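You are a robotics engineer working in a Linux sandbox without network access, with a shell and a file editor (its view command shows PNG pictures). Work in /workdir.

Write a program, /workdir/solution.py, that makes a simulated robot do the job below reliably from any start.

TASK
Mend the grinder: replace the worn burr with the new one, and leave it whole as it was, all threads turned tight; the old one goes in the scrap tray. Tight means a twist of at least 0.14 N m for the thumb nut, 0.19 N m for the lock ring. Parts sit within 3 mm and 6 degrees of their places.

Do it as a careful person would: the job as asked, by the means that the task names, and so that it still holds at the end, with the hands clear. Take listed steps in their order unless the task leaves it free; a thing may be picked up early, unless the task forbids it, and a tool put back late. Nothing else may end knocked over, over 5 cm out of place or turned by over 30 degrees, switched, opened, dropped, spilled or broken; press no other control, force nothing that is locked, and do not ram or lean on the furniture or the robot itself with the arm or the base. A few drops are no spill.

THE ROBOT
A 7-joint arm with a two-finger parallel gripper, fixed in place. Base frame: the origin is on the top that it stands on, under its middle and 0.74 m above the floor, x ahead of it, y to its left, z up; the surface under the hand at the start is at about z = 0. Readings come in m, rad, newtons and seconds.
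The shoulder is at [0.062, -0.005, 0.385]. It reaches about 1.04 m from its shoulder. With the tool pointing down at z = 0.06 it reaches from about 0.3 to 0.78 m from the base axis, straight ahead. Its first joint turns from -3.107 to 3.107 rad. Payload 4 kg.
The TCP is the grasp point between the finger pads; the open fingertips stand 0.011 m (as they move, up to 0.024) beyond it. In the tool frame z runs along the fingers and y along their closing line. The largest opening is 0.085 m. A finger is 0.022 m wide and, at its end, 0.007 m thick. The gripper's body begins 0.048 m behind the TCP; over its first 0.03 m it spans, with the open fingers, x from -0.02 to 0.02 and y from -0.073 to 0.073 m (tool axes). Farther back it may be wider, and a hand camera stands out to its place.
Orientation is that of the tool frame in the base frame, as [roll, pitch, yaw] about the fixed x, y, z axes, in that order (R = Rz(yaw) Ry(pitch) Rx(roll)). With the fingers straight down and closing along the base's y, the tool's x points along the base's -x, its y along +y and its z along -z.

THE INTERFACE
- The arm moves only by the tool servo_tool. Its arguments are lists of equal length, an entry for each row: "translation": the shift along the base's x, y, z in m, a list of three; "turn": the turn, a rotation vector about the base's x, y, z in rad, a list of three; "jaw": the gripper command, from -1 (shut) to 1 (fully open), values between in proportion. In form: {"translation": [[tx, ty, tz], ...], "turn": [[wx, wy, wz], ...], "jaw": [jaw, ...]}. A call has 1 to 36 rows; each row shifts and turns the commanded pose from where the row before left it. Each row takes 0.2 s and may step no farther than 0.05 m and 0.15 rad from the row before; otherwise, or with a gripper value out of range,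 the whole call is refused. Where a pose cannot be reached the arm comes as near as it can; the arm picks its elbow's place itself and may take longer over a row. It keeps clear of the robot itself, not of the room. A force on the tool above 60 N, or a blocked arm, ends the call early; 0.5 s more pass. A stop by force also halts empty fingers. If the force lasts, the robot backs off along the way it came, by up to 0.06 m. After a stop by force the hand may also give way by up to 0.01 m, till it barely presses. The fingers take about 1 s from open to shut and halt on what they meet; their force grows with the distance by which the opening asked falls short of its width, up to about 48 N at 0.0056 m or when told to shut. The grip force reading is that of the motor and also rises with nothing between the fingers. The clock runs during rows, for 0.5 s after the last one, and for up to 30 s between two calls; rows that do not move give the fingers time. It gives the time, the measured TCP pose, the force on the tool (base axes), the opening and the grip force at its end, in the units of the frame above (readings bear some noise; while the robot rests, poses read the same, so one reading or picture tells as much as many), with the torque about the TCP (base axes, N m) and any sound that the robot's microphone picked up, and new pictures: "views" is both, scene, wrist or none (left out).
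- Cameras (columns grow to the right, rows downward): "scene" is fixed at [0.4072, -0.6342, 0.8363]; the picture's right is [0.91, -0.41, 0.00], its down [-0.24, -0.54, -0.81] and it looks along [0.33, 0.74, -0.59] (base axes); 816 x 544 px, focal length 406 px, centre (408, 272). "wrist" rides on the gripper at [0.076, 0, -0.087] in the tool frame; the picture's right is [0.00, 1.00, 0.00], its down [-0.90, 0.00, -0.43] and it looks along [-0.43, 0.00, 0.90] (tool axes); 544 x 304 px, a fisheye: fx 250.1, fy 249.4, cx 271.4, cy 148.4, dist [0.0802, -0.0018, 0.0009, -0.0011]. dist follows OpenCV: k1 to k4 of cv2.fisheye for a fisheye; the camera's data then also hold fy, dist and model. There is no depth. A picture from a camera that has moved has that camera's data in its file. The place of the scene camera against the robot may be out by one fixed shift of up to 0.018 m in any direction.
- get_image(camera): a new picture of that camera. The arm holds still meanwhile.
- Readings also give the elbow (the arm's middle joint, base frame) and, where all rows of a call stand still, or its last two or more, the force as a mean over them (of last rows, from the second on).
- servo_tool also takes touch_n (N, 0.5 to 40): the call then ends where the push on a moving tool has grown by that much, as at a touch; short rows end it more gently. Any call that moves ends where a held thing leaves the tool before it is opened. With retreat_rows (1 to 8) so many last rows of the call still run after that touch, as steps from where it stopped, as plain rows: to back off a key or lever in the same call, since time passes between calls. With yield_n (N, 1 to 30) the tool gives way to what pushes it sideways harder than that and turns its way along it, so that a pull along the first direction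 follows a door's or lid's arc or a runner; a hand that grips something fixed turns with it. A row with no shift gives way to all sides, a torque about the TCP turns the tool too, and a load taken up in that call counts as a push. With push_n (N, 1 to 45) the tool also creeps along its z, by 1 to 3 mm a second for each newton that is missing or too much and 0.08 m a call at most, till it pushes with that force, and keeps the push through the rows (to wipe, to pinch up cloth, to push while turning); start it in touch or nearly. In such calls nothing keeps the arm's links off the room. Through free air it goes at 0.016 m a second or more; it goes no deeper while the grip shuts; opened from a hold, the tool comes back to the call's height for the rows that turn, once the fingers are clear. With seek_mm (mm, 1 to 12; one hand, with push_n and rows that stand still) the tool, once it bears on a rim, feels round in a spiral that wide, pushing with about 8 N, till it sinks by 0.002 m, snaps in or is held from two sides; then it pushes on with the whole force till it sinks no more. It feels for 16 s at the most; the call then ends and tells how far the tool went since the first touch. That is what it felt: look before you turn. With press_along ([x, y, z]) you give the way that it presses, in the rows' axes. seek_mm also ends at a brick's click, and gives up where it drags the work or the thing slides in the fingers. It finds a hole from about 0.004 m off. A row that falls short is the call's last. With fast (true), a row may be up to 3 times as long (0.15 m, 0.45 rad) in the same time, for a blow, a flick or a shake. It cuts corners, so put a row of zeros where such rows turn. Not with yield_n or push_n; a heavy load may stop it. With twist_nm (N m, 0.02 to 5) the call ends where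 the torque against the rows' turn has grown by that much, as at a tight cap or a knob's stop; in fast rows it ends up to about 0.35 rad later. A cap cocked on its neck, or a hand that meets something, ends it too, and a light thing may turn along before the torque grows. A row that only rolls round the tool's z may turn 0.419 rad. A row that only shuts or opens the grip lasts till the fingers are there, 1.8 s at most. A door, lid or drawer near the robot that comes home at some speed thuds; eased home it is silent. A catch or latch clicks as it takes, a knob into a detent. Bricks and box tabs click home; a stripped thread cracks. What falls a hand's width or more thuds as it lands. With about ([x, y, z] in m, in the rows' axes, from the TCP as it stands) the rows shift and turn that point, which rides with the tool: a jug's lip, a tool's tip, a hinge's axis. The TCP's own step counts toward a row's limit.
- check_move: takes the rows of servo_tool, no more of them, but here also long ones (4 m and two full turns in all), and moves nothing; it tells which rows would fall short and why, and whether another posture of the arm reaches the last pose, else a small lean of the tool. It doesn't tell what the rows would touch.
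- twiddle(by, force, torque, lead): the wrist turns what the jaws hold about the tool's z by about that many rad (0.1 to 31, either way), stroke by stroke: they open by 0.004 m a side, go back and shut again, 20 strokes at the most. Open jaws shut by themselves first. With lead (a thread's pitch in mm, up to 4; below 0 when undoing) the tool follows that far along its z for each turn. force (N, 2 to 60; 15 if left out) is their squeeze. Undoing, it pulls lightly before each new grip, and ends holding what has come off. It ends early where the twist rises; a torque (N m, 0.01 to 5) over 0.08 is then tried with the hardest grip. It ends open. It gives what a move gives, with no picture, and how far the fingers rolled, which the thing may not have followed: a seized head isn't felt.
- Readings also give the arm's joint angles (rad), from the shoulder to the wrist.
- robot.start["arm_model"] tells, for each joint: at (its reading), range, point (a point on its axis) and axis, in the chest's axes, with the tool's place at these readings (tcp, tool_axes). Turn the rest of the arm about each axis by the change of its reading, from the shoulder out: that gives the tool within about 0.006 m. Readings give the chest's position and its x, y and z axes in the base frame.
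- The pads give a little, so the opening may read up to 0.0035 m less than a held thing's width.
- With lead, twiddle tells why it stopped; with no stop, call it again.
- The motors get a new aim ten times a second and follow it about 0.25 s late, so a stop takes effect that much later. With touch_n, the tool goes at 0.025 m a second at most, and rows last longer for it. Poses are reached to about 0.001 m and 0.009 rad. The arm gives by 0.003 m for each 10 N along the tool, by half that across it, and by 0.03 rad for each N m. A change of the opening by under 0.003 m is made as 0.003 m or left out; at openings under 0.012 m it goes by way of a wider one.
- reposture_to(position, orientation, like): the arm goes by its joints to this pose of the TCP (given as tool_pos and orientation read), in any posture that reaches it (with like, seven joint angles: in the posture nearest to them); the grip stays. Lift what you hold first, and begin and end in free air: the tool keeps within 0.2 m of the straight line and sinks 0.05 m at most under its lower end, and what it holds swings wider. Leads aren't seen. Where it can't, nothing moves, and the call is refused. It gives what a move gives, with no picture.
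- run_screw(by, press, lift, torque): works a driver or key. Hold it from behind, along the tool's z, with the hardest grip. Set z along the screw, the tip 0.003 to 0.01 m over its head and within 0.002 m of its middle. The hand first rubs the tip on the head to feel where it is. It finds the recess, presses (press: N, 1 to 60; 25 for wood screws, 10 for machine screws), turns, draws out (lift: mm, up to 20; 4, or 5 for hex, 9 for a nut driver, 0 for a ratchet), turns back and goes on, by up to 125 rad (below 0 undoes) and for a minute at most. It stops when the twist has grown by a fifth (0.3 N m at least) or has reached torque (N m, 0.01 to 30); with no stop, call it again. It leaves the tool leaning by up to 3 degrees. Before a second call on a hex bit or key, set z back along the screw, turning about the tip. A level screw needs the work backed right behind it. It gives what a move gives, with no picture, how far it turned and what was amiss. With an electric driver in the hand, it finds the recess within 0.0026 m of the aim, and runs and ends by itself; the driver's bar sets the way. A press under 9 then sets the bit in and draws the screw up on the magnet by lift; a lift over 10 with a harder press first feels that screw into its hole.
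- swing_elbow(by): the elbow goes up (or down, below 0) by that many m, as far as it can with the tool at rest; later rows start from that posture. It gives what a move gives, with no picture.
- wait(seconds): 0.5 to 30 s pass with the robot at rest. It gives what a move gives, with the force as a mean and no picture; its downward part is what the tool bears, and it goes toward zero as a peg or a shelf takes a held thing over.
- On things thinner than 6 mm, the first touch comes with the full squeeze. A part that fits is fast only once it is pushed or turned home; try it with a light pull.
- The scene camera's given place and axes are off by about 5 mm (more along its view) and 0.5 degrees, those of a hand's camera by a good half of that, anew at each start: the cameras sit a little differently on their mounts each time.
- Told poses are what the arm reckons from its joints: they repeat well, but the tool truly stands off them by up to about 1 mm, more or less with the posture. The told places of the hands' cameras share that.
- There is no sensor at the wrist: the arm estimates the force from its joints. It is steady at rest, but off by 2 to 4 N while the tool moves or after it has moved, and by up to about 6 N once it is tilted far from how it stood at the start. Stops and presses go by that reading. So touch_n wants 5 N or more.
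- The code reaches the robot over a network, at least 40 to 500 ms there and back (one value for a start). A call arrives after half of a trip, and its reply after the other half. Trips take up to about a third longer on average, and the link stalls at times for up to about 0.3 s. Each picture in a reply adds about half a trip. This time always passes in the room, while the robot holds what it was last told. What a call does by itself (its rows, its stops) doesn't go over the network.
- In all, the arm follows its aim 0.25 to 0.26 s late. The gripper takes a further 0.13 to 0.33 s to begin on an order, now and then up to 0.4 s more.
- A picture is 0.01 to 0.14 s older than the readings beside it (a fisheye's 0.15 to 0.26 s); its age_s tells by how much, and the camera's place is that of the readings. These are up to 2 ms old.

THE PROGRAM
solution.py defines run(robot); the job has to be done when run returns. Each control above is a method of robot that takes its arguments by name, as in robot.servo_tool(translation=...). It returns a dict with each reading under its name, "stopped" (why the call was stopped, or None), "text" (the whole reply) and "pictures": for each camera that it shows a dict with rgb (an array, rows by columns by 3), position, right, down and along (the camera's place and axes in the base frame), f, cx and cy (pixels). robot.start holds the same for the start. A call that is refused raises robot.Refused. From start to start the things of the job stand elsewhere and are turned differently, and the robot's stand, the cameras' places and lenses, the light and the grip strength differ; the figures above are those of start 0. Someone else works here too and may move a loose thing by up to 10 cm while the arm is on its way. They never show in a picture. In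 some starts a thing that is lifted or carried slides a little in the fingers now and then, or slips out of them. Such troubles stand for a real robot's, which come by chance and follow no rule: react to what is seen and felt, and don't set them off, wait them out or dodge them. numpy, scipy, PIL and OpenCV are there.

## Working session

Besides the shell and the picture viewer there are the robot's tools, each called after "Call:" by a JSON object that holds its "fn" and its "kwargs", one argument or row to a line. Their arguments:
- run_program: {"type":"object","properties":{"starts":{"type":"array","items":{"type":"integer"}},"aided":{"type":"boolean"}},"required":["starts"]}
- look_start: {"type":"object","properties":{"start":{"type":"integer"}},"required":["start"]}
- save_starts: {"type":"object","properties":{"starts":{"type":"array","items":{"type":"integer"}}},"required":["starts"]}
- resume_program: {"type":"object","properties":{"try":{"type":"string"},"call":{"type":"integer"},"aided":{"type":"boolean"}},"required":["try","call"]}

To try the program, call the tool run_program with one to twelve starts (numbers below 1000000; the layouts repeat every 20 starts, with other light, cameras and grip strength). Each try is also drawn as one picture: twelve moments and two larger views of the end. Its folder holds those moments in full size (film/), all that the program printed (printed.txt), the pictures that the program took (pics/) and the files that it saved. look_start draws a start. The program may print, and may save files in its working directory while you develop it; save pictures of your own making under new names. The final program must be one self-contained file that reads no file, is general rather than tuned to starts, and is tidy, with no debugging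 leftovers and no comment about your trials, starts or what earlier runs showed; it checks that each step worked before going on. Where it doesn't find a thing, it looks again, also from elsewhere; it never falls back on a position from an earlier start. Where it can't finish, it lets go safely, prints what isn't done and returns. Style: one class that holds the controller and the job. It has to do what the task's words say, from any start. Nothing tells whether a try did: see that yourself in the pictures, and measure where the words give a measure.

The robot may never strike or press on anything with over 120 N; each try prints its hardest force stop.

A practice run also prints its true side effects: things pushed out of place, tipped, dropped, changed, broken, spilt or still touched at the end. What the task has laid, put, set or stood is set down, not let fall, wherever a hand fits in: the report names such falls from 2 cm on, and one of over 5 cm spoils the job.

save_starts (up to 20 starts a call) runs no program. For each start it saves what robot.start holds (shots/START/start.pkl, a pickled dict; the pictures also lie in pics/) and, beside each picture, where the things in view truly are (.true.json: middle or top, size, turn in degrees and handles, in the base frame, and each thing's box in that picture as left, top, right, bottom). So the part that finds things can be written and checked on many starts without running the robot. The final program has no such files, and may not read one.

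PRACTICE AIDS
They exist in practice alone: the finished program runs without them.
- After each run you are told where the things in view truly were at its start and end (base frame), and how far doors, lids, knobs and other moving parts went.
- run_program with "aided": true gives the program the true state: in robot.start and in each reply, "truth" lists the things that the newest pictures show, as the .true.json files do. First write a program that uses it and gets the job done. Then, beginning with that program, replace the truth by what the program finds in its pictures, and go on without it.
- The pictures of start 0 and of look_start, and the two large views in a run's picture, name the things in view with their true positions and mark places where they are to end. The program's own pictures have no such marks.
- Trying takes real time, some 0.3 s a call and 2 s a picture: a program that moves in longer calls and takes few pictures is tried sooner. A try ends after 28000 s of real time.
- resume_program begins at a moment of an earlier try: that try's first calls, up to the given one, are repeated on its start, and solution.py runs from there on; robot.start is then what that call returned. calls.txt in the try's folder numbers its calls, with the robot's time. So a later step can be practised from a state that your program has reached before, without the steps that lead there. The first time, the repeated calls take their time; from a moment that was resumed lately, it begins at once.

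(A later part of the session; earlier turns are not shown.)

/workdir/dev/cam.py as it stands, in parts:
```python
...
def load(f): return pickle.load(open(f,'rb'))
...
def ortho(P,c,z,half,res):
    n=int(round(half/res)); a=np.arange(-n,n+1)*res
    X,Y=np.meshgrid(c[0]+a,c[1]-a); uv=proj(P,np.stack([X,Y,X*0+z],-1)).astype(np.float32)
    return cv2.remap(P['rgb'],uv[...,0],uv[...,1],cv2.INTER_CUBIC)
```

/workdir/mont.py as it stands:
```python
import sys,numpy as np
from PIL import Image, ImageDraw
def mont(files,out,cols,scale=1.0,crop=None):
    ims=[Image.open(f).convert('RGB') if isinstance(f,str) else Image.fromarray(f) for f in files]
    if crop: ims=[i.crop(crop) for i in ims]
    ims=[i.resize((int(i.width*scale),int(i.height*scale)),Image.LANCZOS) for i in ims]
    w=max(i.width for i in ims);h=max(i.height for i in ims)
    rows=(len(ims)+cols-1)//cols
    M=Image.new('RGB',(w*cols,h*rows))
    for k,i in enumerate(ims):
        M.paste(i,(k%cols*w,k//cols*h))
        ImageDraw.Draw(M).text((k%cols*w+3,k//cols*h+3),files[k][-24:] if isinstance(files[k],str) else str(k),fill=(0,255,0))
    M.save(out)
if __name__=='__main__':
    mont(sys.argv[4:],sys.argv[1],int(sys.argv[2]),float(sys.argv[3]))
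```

View /workdir/v/a.png

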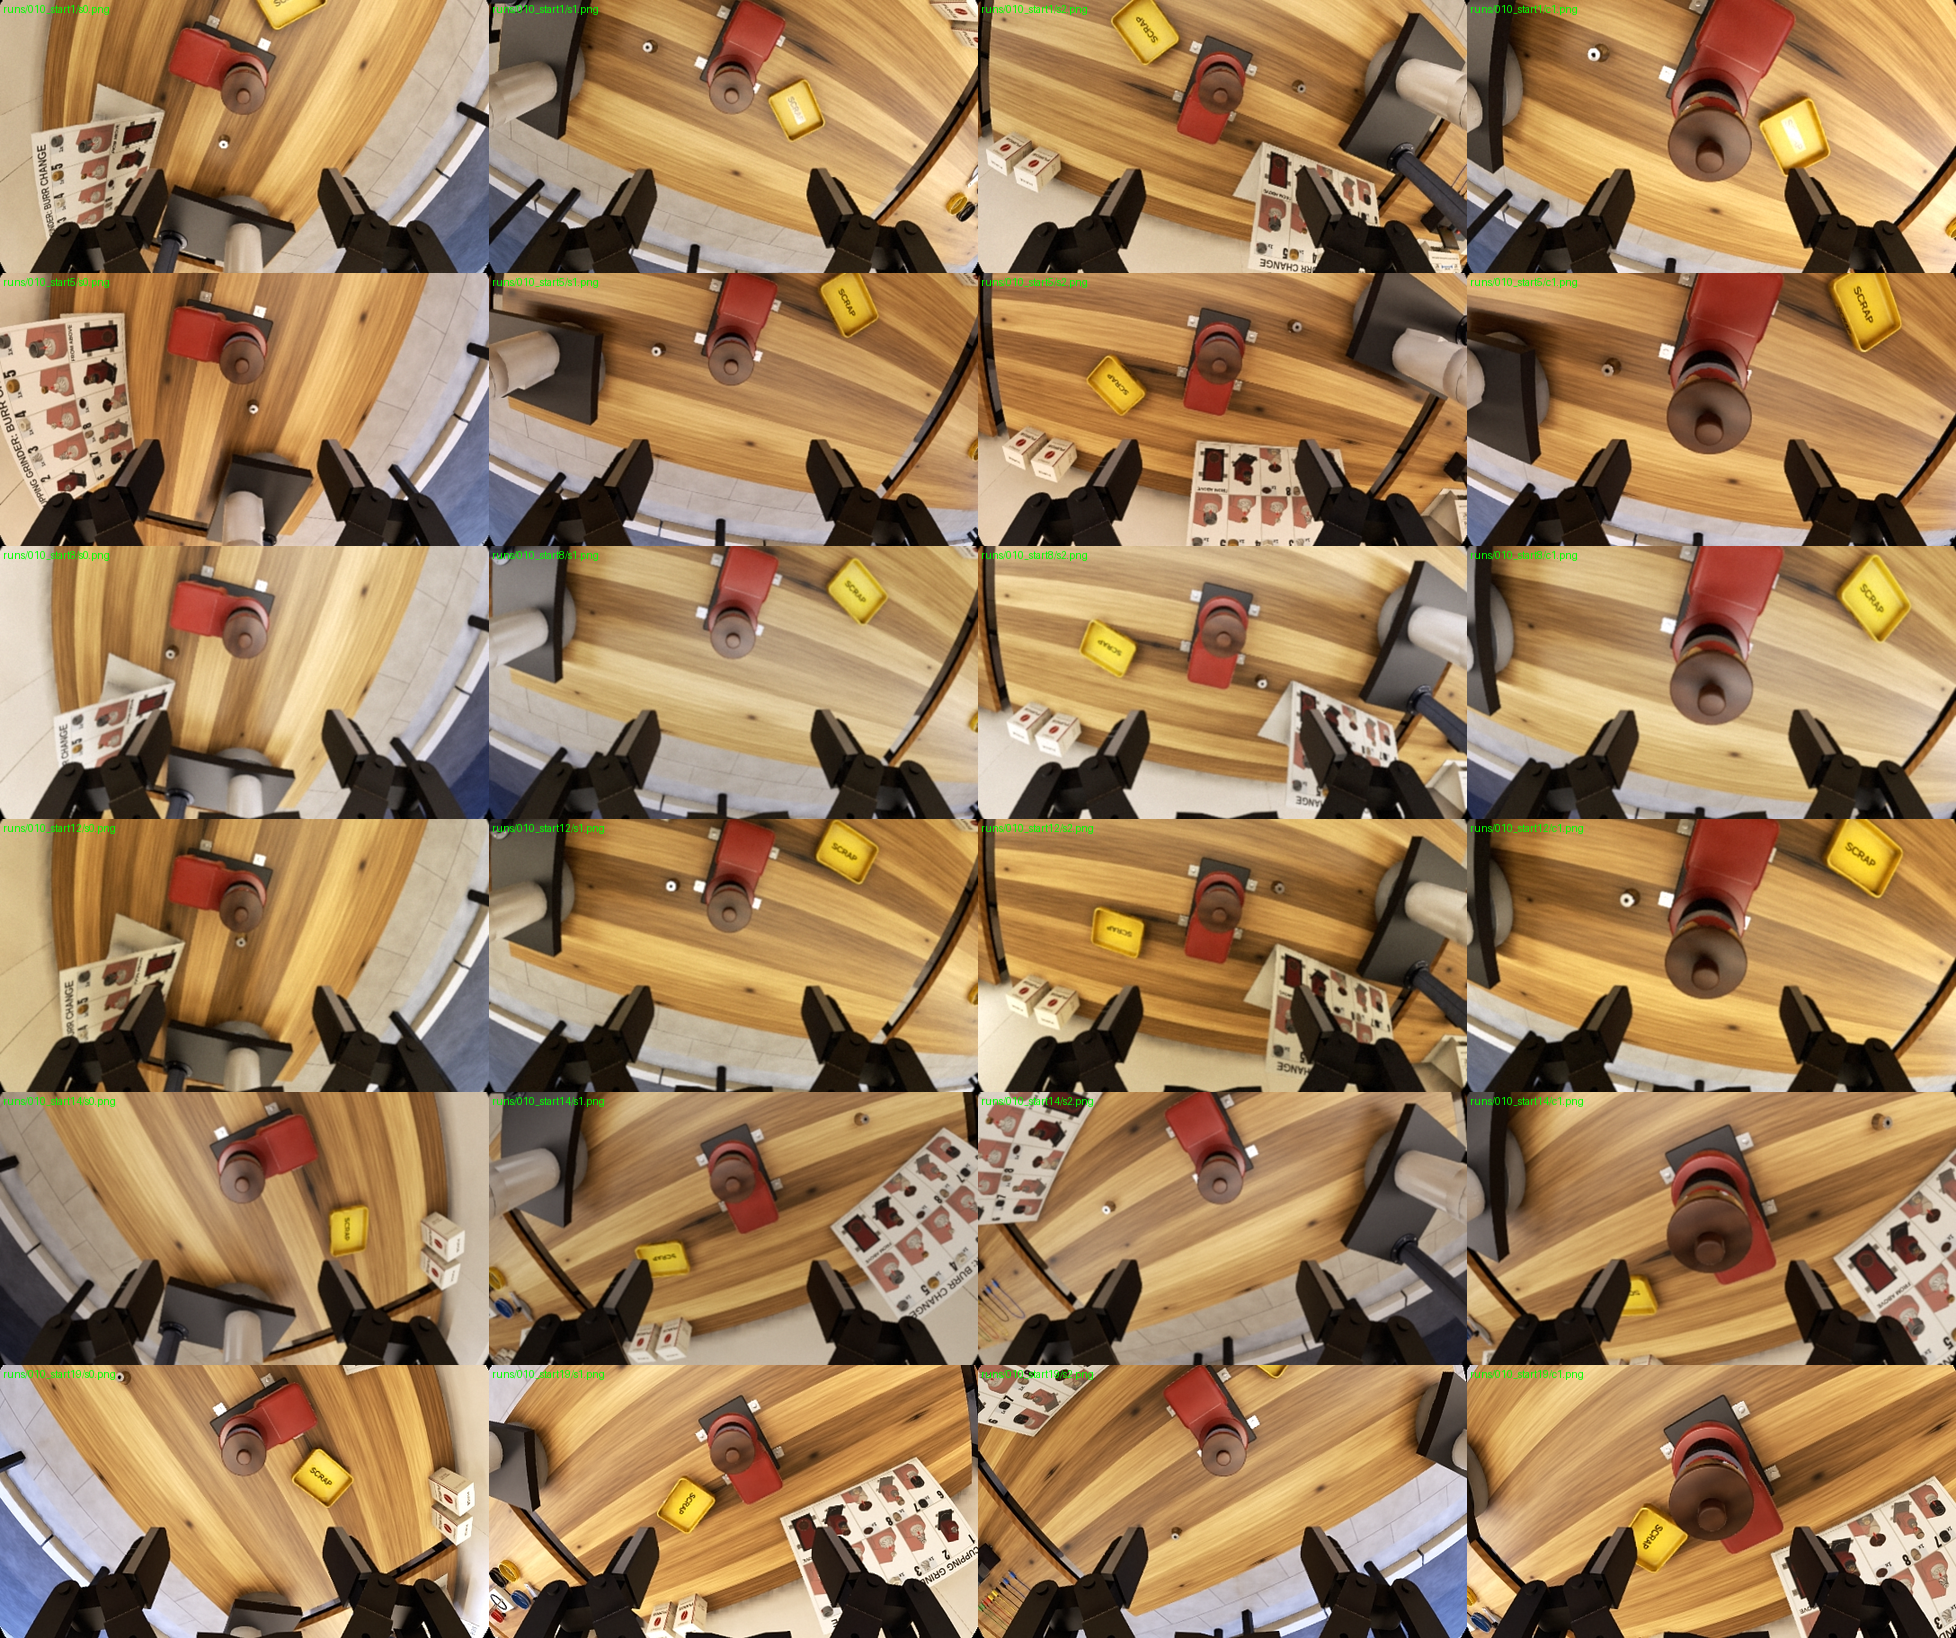

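```bash
cd /workdir; cat > t3.py <<'E'
from dev.cam import *
from mont import *
g=[.39,.12]
items=[('003','a1',g,.228,.036),('003','a4',[.5503,.0505],.012,.036),('003','b0',g,.222,.036),('003','b4',[.5503,-.06],.06,.036),('003','c0',g,.170,.036),('005','e1',[.47,-.02],.035,.036),
('005','f0',g,.160,.036),('005','f5',[.4707,-.1202],.028,.036),('006','i0',g,.146,.036),('006','h2',g,.169,.018),('006','h6',[.39,-.2306],.0095,.018),('006','h1',[.39,-.15],.012,.018)]
ims=[]
for r,n,c,z,h in items:
    P=load(f'runs/{r}_start0/{n}.pkl'); ims.append(ortho(P,c,z,h,h/160))
for r,n in [('007','j0'),('006','h5'),('006','h0'),('005','f4'),('009','m0'),('009','m1')]:
    P=load(f'runs/{r}_start0/{n}.pkl'); s=50 if n in('j0','h5','h0') else 80
    ims.append(cv2.resize(P['rgb'][195-s:195+s,271-s:271+s],(321,321),interpolation=cv2.INTER_CUBIC))
mont(ims,'v/a.png',6)
E
python3 t3.py
```

```text
(no output)
```

View /workdir/v/a.png

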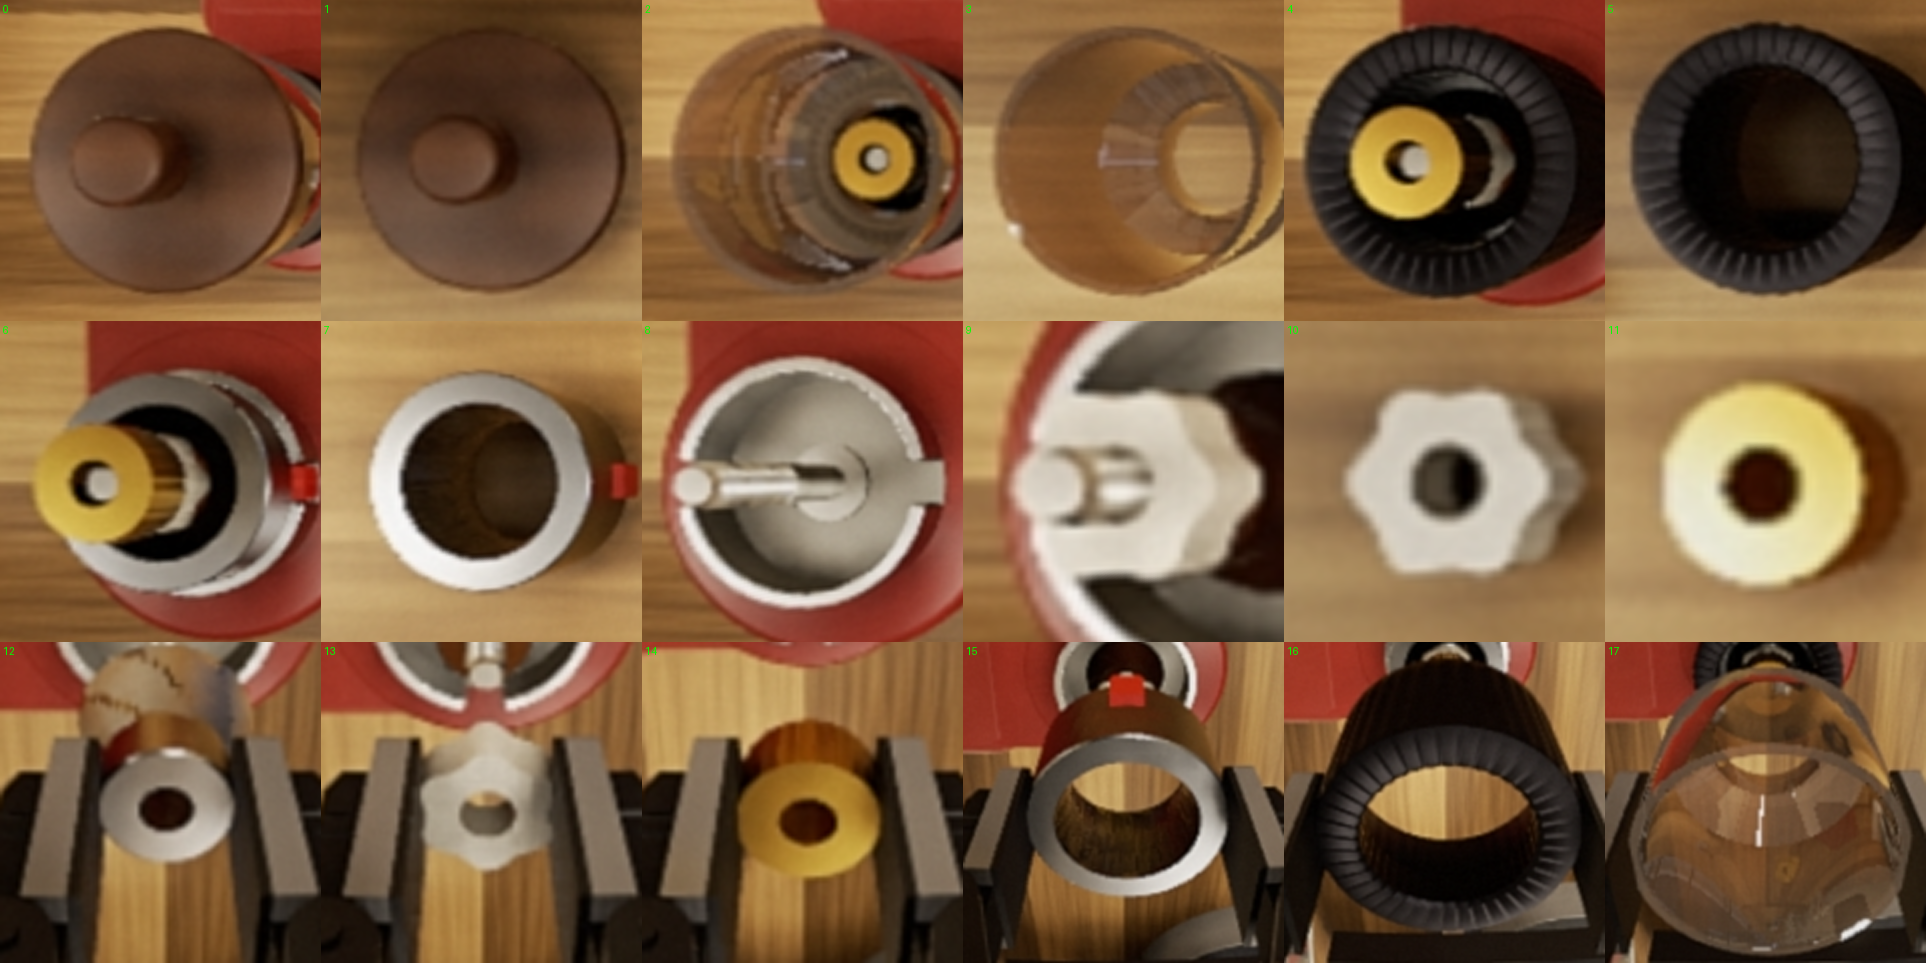

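```bash
cd /workdir && ls dev runs | head -80 && cat dev/base.py dev/cam.py
```

```text
dev:
base.py
cam.py
e1.py
e2.py
e3.py
e4.py
e5.py
e6.py
e7.py
e8.py
e9.py

runs:
002_start4
003_start0
004_start0
005_start0
006_start0
007_start0
008_start0
009_start0
010_start1
010_start10
010_start12
010_start13
010_start14
010_start17
010_start19
010_start2
010_start3
010_start5
010_start7
010_start8
import numpy as np, cv2, json, pickle
from scipy.spatial.transform import Rotation as Rot
from PIL import Image
CAM=np.array([0.076,0,-0.087]); CALONG=np.array([-0.431,0,0.902])
def down(yaw): return Rot.from_euler('z',yaw).as_matrix()@np.diag([-1.,1,-1])
class B:
    def __init__(s,robot):
        s.r=robot; s.last=robot.start; s.jaw=1.0 if robot.start['finger_gap']>0.083 else None; s.n=0
    @property
    def p(s): return np.array(s.last['tool_pos'])
    @property
    def R(s): return Rot.from_euler('xyz',s.last['orientation']).as_matrix()
    def show(s,tag):
        print('##',tag,'|',' ; '.join(l for l in s.last['text'].split('\n') if not l.startswith(('chest','elbow'))))
    def rows(s,tr,tu=None,jaw=None,tag='',**k):
        n=len(tr)
        if tu is None: tu=np.zeros((n,3))
        if jaw is not None: s.jaw=jaw
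        s.last=s.r.servo_tool(translation=np.asarray(tr,float).tolist(),turn=np.asarray(tu,float).tolist(),jaw=[float(s.jaw)]*n,**k)
        s.show(tag); return s.last
    def move(s,p,R=None,step=0.04,tag='move',**k):
        d=np.asarray(p)-s.p
        w=Rot.from_matrix(R@s.R.T).as_rotvec() if R is not None else np.zeros(3)
        n=int(max(1,np.ceil(np.linalg.norm(d)/step),np.ceil(np.linalg.norm(w)/0.14)))
        m=0
        while m<n:
            c=min(36,n-m); m+=c
            s.rows([d/n]*c,[w/n]*c,tag=tag,**k)
            if s.last['stopped']: break
        return s.last
    def grip(s,w,tag='grip'):
        return s.rows([[0,0,0]]*1,jaw=np.clip(w/0.085*2-1,-1,1),tag=tag)
    def pic(s,name,cam='wrist'):
        o=s.r.get_image(camera=cam); P=o['pictures'][cam]
        Image.fromarray(P['rgb']).save(name+'.png')
        pickle.dump(dict(P,truth=o.get('truth'),tool_pos=s.last['tool_pos'],orientation=s.last['orientation']),open(name+'.pkl','wb'))
        return o
    def truth(s,o=None):
        t=(o or s.r.start)['truth']
        if isinstance(t,dict) and 'things' in t: t=t['things']
        return {x['name']:x for x in t}
    def campose(s,eye,target,up):
        a=np.asarray(target)-eye; a/=np.linalg.norm(a)
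        right=np.cross(a,up); right/=np.linalg.norm(right); dn=np.cross(a,right)
        ca=CALONG/np.linalg.norm(CALONG); cr=np.array([0,1.,0]); cd=np.cross(ca,cr)
        R=np.c_[right,dn,a]@np.c_[cr,cd,ca].T
        return eye-R@CAM,R
def tip(w): return min(0.024,0.011+np.sqrt(0.057**2-(w/2-0.005)**2)-0.0429)
def tell(b,o,skip=('leaflet','scrap tray')):
    for t in o.get('truth',[]):
        if t['name'] not in skip: print('   T',{k:v for k,v in t.items() if k!='box'})
def only(o,*names):
    for t in o.get('truth',[]):
        if t['name'] in names: print('   T',t['name'],t.get('centre'),t['yaw'],t.get('tilt'),t.get('foot_top_z'))
def repost(b,p,yaw):
    q1=np.arctan2(p[1],p[0]-0.06); q7=(yaw-q1)%(2*np.pi)-np.pi
    b.last=b.r.reposture_to(position=list(map(float,p)),orientation=Rot.from_matrix(down(yaw)).as_euler('xyz').tolist(),like=[q1,0.5,0,1.8,0,0.85,q7]); b.show('repost')
def park(b,P,ztcp,R,op,ztop=0.26):
    b.move([*b.p[:2],ztop],R); b.move([*P,ztop],R); b.move([*P,ztcp+0.01],R); b.move([*P,ztcp-0.006],R,step=0.002,touch_n=6,tag='touch'); b.grip(op); b.move([*P,ztcp+0.04],R)
class C(B):
    def __init__(s,robot):
        super().__init__(robot); s.cp=s.p; s.cR=s.R
    def show(s,tag):
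        L=s.last
        extra=[l for l in L['text'].split('\n') if not l.startswith(('chest','elbow','time_s','tool_pos','orient','wrist_f','moment','finger_gap','grip_force','joint','mean force'))]
        if tag=='move' and not extra: return
        print('##',tag,L['time_s'],L['tool_pos'],L['orientation'],'F',L['wrist_force'],'M',L['moment'],'gap',L['finger_gap'],L['grip_force'],'q3,7',L['joint angles'][2],L['joint angles'][6],[e.split('; the comm')[0][:110].replace('the force on the tool changed by as much as was asked','TOUCH') for e in extra])
    def rows(s,tr,tu=None,jaw=None,tag='',**k):
        o=super().rows(tr,tu,jaw,tag,**k)
        if o['stopped'] or 'push_n' in k or 'yield_n' in k:
            s.cp=np.r_[s.cp[:2],s.p[2]] if 'touch_n' in k else s.p
            if tu is not None and np.abs(tu).sum()>0.05: s.cR=s.R
        else:
            s.cp=s.cp+np.sum(tr,0)
            if tu is not None:
                for w in tu: s.cR=Rot.from_rotvec(w).as_matrix()@s.cR
        return o
    def move(s,p,R=None,step=0.04,tag='move',**k):
        d=np.asarray(p)-s.cp
        w=Rot.from_matrix(R@s.cR.T).as_rotvec() if R is not None else np.zeros(3)
        n=int(max(1,np.ceil(np.linalg.norm(d)/step),np.ceil(np.linalg.norm(w)/0.14)))
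        m=0
        while m<n:
            c=min(36,n-m); m+=c
            s.rows([d/n]*c,[w/n]*c,tag=tag,**k)
            if s.last['stopped']: break
        return s.last
    def sync(s): s.cp=s.p; s.cR=s.R
import numpy as np,pickle,cv2
def load(f): return pickle.load(open(f,'rb'))
def axes(P): return np.array([P['right'],P['down'],P['along']])
def proj(P,X):
    c=(np.asarray(X,float)-P['position'])@axes(P).T
    if 'dist' in P:
        r=np.hypot(c[...,0],c[...,1])+1e-12; th=np.arctan2(r,c[...,2]); k=P['dist']; t2=th*th
        s=th*(1+t2*(k[0]+t2*(k[1]+t2*(k[2]+t2*k[3]))))/r
        return np.stack([P['cx']+P['f']*s*c[...,0],P['cy']+P['fy']*s*c[...,1]],-1)
    return np.stack([P['cx']+P['f']*c[...,0]/c[...,2],P['cy']+P['f']*c[...,1]/c[...,2]],-1)
def ray(P,uv):
    x=(uv[0]-P['cx'])/P['f']; y=(uv[1]-P['cy'])/P.get('fy',P['f'])
    if 'dist' in P:
        td=np.hypot(x,y); th=td; k=P['dist']
        for _ in range(20): t2=th*th; th=td/(1+t2*(k[0]+t2*(k[1]+t2*(k[2]+t2*k[3]))))
        v=np.array([x/td*np.sin(th),y/td*np.sin(th),np.cos(th)])
    else: v=np.array([x,y,1])/np.sqrt(1+x*x+y*y)
    return v@axes(P)
def onz(P,uv,z):
    d=ray(P,uv); return P['position']+d*(z-P['position'][2])/d[2]
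def tri(*obs):
    A=0;b=0
    for P,uv in obs:
        d=ray(P,uv); M=np.eye(3)-np.outer(d,d); A=A+M; b=b+M@P['position']
    return np.linalg.solve(A,b)
def ortho(P,c,z,half,res):
    n=int(round(half/res)); a=np.arange(-n,n+1)*res
    X,Y=np.meshgrid(c[0]+a,c[1]-a); uv=proj(P,np.stack([X,Y,X*0+z],-1)).astype(np.float32)
    return cv2.remap(P['rgb'],uv[...,0],uv[...,1],cv2.INTER_CUBIC)
```

```bash
cd /workdir && cat dev/e9.py && cat mont.py && nproc && free -g && python3 -c "import cv2,scipy,numpy;print(cv2.__version__,scipy.__version__,numpy.__version__)"
```

```text
def H(h): return down(h+np.pi)
class Q(C):
    def show(s,tag):
        L=s.last
        s.log.append(dict({k:v for k,v in L.items() if k!='pictures'},tag=tag,cp=s.cp.copy()))
        for t in L.get('truth',[]):
            if 'centre' in t: s.T[t['name']]=t
def run(robot):
    b=Q(robot); b.log=[]; b.T={}; b.show('start')
    try: test(b,robot)
    except Exception as e: print('EXC',repr(e))
    pickle.dump(b.log,open('log.pkl','wb'))
def test(b,robot):
    T=b.truth(); g=np.array(T['lock ring']['centre'][:2]); gy=np.radians(T['lock ring']['yaw'])
    tr=np.array([t for t in robot.start['truth'] if 'top' in t][0]['top'][:2]); nb=np.array(T['new burr']['centre'][:2])
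    az=lambda p: np.arctan2(p[1],p[0]-0.06)
    q1=az(g); R=H(q1)
    def pic(n):
        b.rows([[0,0,0]],tag='still'); o=b.pic(n)
    repost(b,[*g,0.42],q1+np.pi); b.cp=np.r_[g,0.42]; b.cR=R; pic('s0')
    b.move([*g,0.42],H(q1+1.6)); pic('s1'); b.move([*g,0.275]); pic('c1'); b.move([*g,0.275],R); pic('c0'); b.move([*g,0.275],H(q1-1.6)); pic('c2'); b.move([*g,0.42]); pic('s2')
    Rg=Rot.from_euler('z',gy).as_matrix()[:2,:2]
    c=[g+Rg@[x,y] for x in np.arange(-0.3,0.31,0.02) for y in np.arange(-0.24,-0.03,0.02)]
    c=[p for p in c if np.linalg.norm(p-g)>0.18 and 0.33<np.linalg.norm(p-[0.06,0])<0.65 and np.linalg.norm(p-tr)>0.14 and np.linalg.norm(p-nb)>0.11]
    c.sort(key=lambda p:np.linalg.norm(p-g)); S=[]
    for p in c:
        if all(np.linalg.norm(p-q)>0.1 for q in S): S.append(p)
    def carry(name,dz,w,op,to,zto,k):
        h=None
        for it in range(3):
            t=b.T[name]; p=np.array(t['centre'][:2]); z=t['foot_top_z'][0]
            if t['tilt']>10: print(name,'tipped'); return False
            h=az(p)
            if z<0.1:
                h=min([h+d for d in (0,0.8,-0.8,1.6,-1.6,2.2,-2.2)],key=lambda a:max(0,0.13-min(np.linalg.norm(p+0.09*np.array([np.cos(a),np.sin(a)])-q) for q in (g,g+Rg@[0,0.09],g+Rg@[-0.2,0.2]))))
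            if it==0: b.move([*b.cp[:2],0.31]); b.move([*p,0.31],H(h),jaw=op/0.085*2-1,tag='over '+name); pic(k+'_a')
            elif it==1: b.move([*p,0.31],H(h)); b.move([*p,z+dz+0.04],tag='hover '+name); pic(k+'_b')
            else: b.move([*p,z+dz+0.04]); b.move([*p,z+dz],touch_n=8,tag='down '+name)
        b.grip(w,tag='grip '+name); pic(k+'_c')
        b.move([*p,z+dz+0.02],step=0.005,tag='lift1 '+name); b.move([*p,0.31],tag='lift2 '+name); b.move([*to,0.31],H(az(to)),tag='carry '+name); pic(k+'_d')
        if b.last['finger_gap']<0.01 or b.last['grip_force']<5: print(name,'lost'); b.grip(op); pic(k+'_lost'); return False
        off=b.p-b.T[name]['centre']; dz=b.p[2]-b.T[name]['foot_top_z'][0]; to=to+off[:2]
        b.move([*to,zto+dz+0.015],tag='lower '+name); b.move([*to,zto+dz-0.006],step=0.003,touch_n=6,tag='set '+name); b.grip(op,tag='open '+name); b.move([*to,zto+dz+0.05],tag='up'); return True
    carry('hopper lid',0.039,0,0.045,S[0],0,'lid1')
    carry('bean hopper',0.056,0.053,0.085,S[1],0,'hop1')
    carry('new burr',0.042,0,0.045,S[2],0,'nb1')
    carry('bean hopper',0.056,0.053,0.085,g,0.162,'hop2')
    carry('hopper lid',0.039,0,0.045,g,0.216,'lid2')
import sys,numpy as np
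from PIL import Image, ImageDraw
def mont(files,out,cols,scale=1.0,crop=None):
    ims=[Image.open(f).convert('RGB') if isinstance(f,str) else Image.fromarray(f) for f in files]
    if crop: ims=[i.crop(crop) for i in ims]
    ims=[i.resize((int(i.width*scale),int(i.height*scale)),Image.LANCZOS) for i in ims]
    w=max(i.width for i in ims);h=max(i.height for i in ims)
    rows=(len(ims)+cols-1)//cols
    M=Image.new('RGB',(w*cols,h*rows))
    for k,i in enumerate(ims):
        M.paste(i,(k%cols*w,k//cols*h))
        ImageDraw.Draw(M).text((k%cols*w+3,k//cols*h+3),files[k][-24:] if isinstance(files[k],str) else str(k),fill=(0,255,0))
    M.save(out)
if __name__=='__main__':
    mont(sys.argv[4:],sys.argv[1],int(sys.argv[2]),float(sys.argv[3]))
2
               total        used        free      shared  buff/cache   available
Mem:               3           0           3           0           0           3
Swap:              0           0           0
4.12.0 1.16.1 2.3.5
```

View /workdir/start0/pics/000_scene.png

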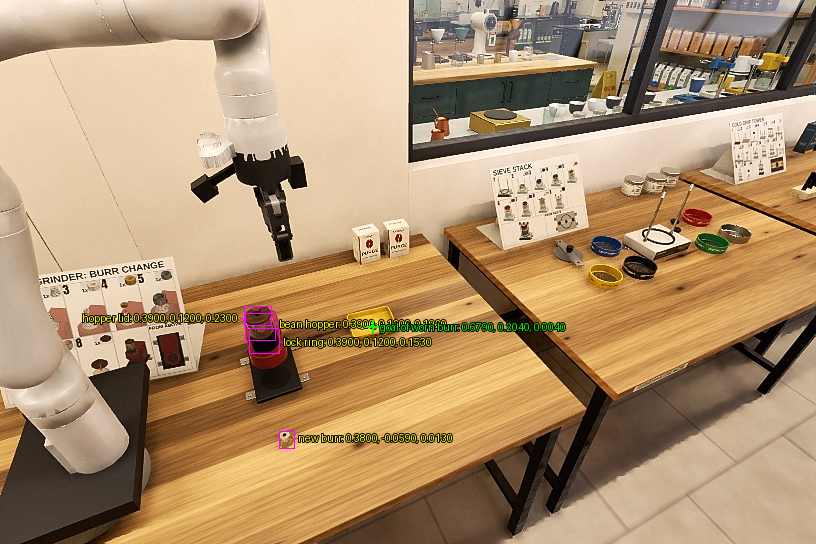

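```bash
cd /workdir && ls runs/010_start1 runs/010_start1/* | head -80; python3 mont.py v/a.png 4 0.5 $(for i in $(seq 0 19); do ls shots/$i/pics/*scene.png; done)
```

```text
runs/010_start1/c0.pkl
runs/010_start1/c0.png
runs/010_start1/c1.pkl
runs/010_start1/c1.png
runs/010_start1/c2.pkl
runs/010_start1/c2.png
runs/010_start1/calls.txt
runs/010_start1/film.png
runs/010_start1/hop1_a.pkl
runs/010_start1/hop1_a.png
runs/010_start1/hop1_b.pkl
runs/010_start1/hop1_b.png
runs/010_start1/hop1_c.pkl
runs/010_start1/hop1_c.png
runs/010_start1/hop1_d.pkl
runs/010_start1/hop1_d.png
runs/010_start1/hop2_a.pkl
runs/010_start1/hop2_a.png
runs/010_start1/hop2_b.pkl
runs/010_start1/hop2_b.png
runs/010_start1/hop2_c.pkl
runs/010_start1/hop2_c.png
runs/010_start1/hop2_d.pkl
runs/010_start1/hop2_d.png
runs/010_start1/lid1_a.pkl
runs/010_start1/lid1_a.png
runs/010_start1/lid1_b.pkl
runs/010_start1/lid1_b.png
runs/010_start1/lid1_c.pkl
runs/010_start1/lid1_c.png
runs/010_start1/lid1_d.pkl
runs/010_start1/lid1_d.png
runs/010_start1/lid2_a.pkl
runs/010_start1/lid2_a.png
runs/010_start1/lid2_b.pkl
runs/010_start1/lid2_b.png
runs/010_start1/lid2_c.pkl
runs/010_start1/lid2_c.png
runs/010_start1/lid2_d.pkl
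runs/010_start1/lid2_d.png
runs/010_start1/log.pkl
runs/010_start1/nb1_a.pkl
runs/010_start1/nb1_a.png
runs/010_start1/nb1_b.pkl
runs/010_start1/nb1_b.png
runs/010_start1/nb1_c.pkl
runs/010_start1/nb1_c.png
runs/010_start1/nb1_d.pkl
runs/010_start1/nb1_d.png
runs/010_start1/printed.txt
runs/010_start1/s0.pkl
runs/010_start1/s0.png
runs/010_start1/s1.pkl
runs/010_start1/s1.png
runs/010_start1/s2.pkl
runs/010_start1/s2.png
runs/010_start1/solution.py

runs/010_start1:
c0.pkl
c0.png
c1.pkl
c1.png
c2.pkl
c2.png
calls.txt
film
film.png
hop1_a.pkl
hop1_a.png
hop1_b.pkl
hop1_b.png
hop1_c.pkl
hop1_c.png
hop1_d.pkl
hop1_d.png
hop2_a.pkl
hop2_a.png
hop2_b.pkl
hop2_b.png
```

View /workdir/v/a.png

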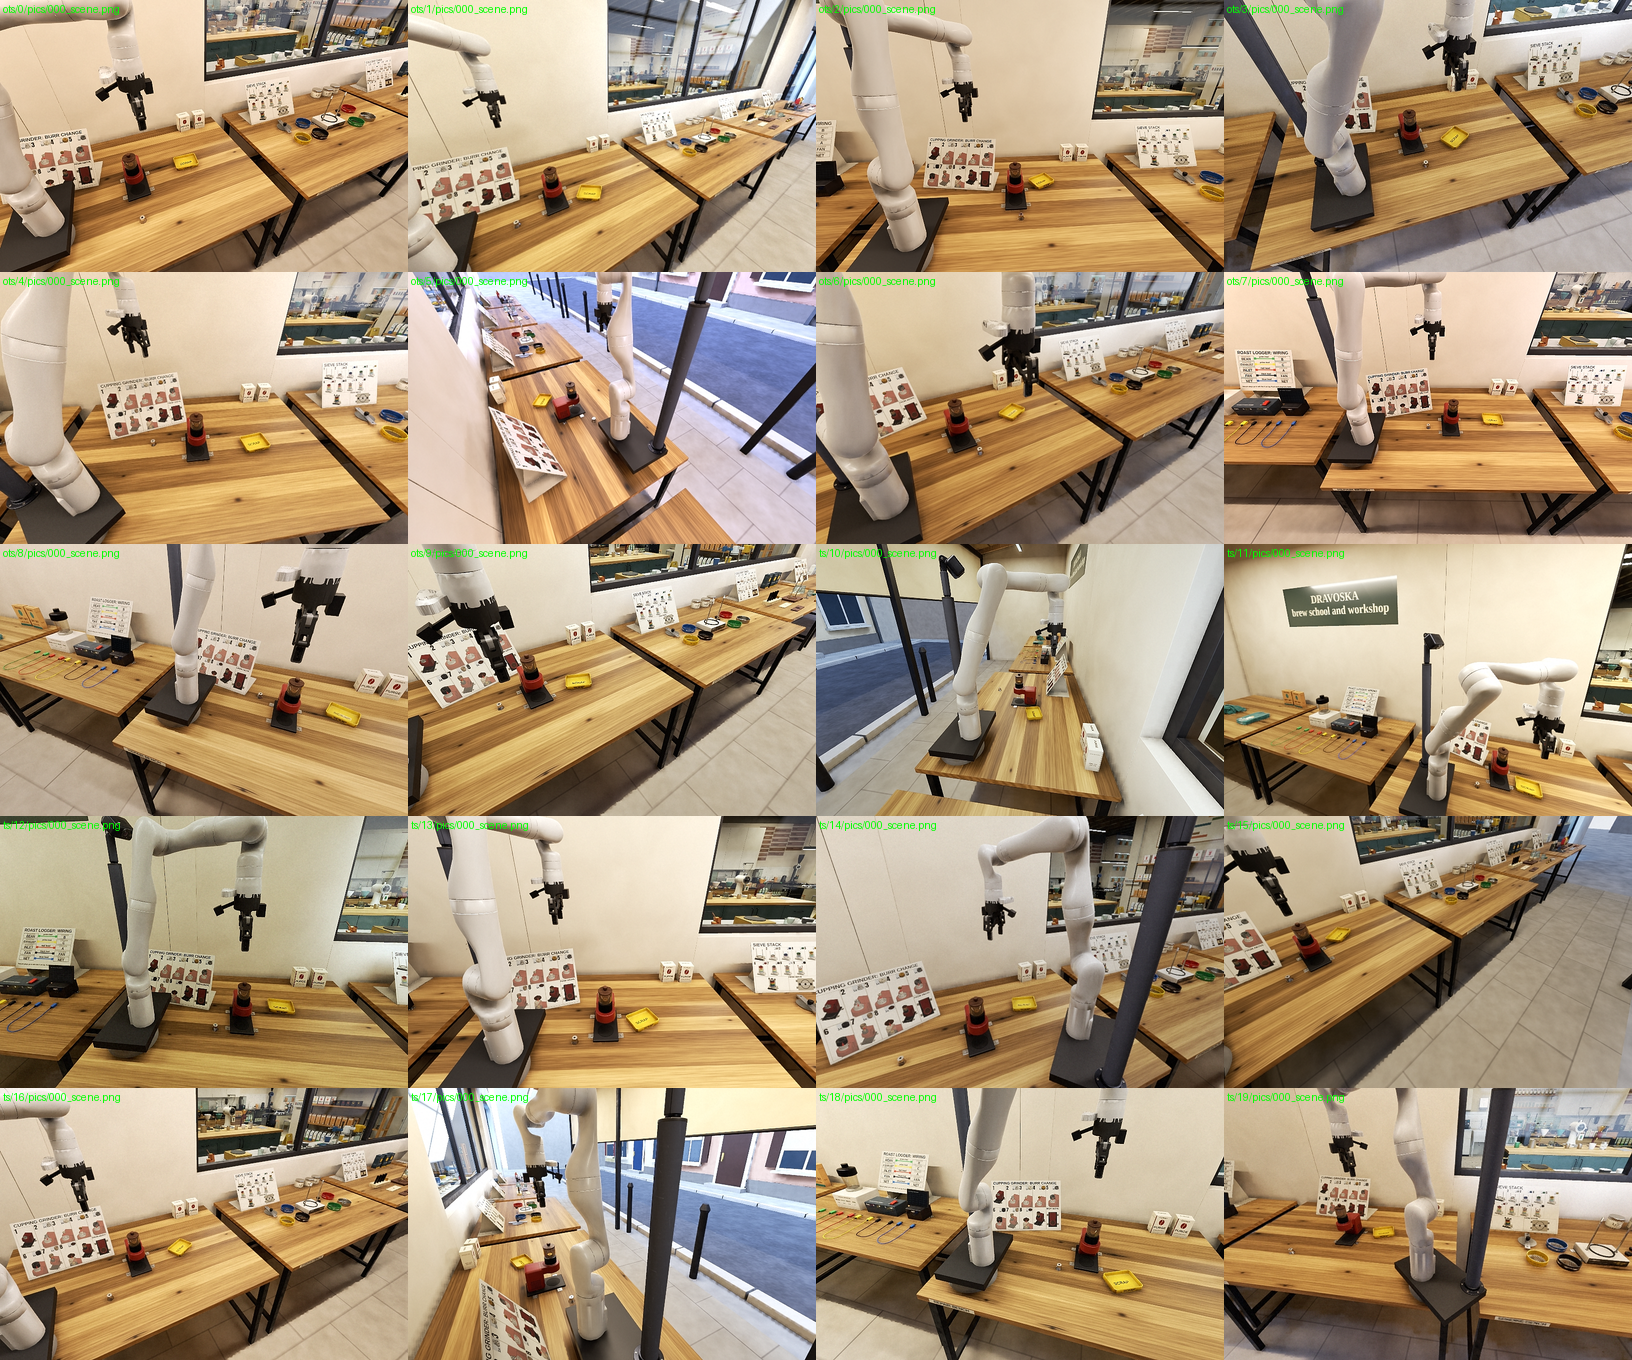

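```bash
cd /workdir && python3 mont.py v/a.png 3 1.0 $(for s in 1 12; do for n in s0 s1 s2 c0 c1 lid1_c hop1_b hop1_c nb1_b ; do echo runs/010_start$s/$n.png; done; done)
```

```text
(no output)
```

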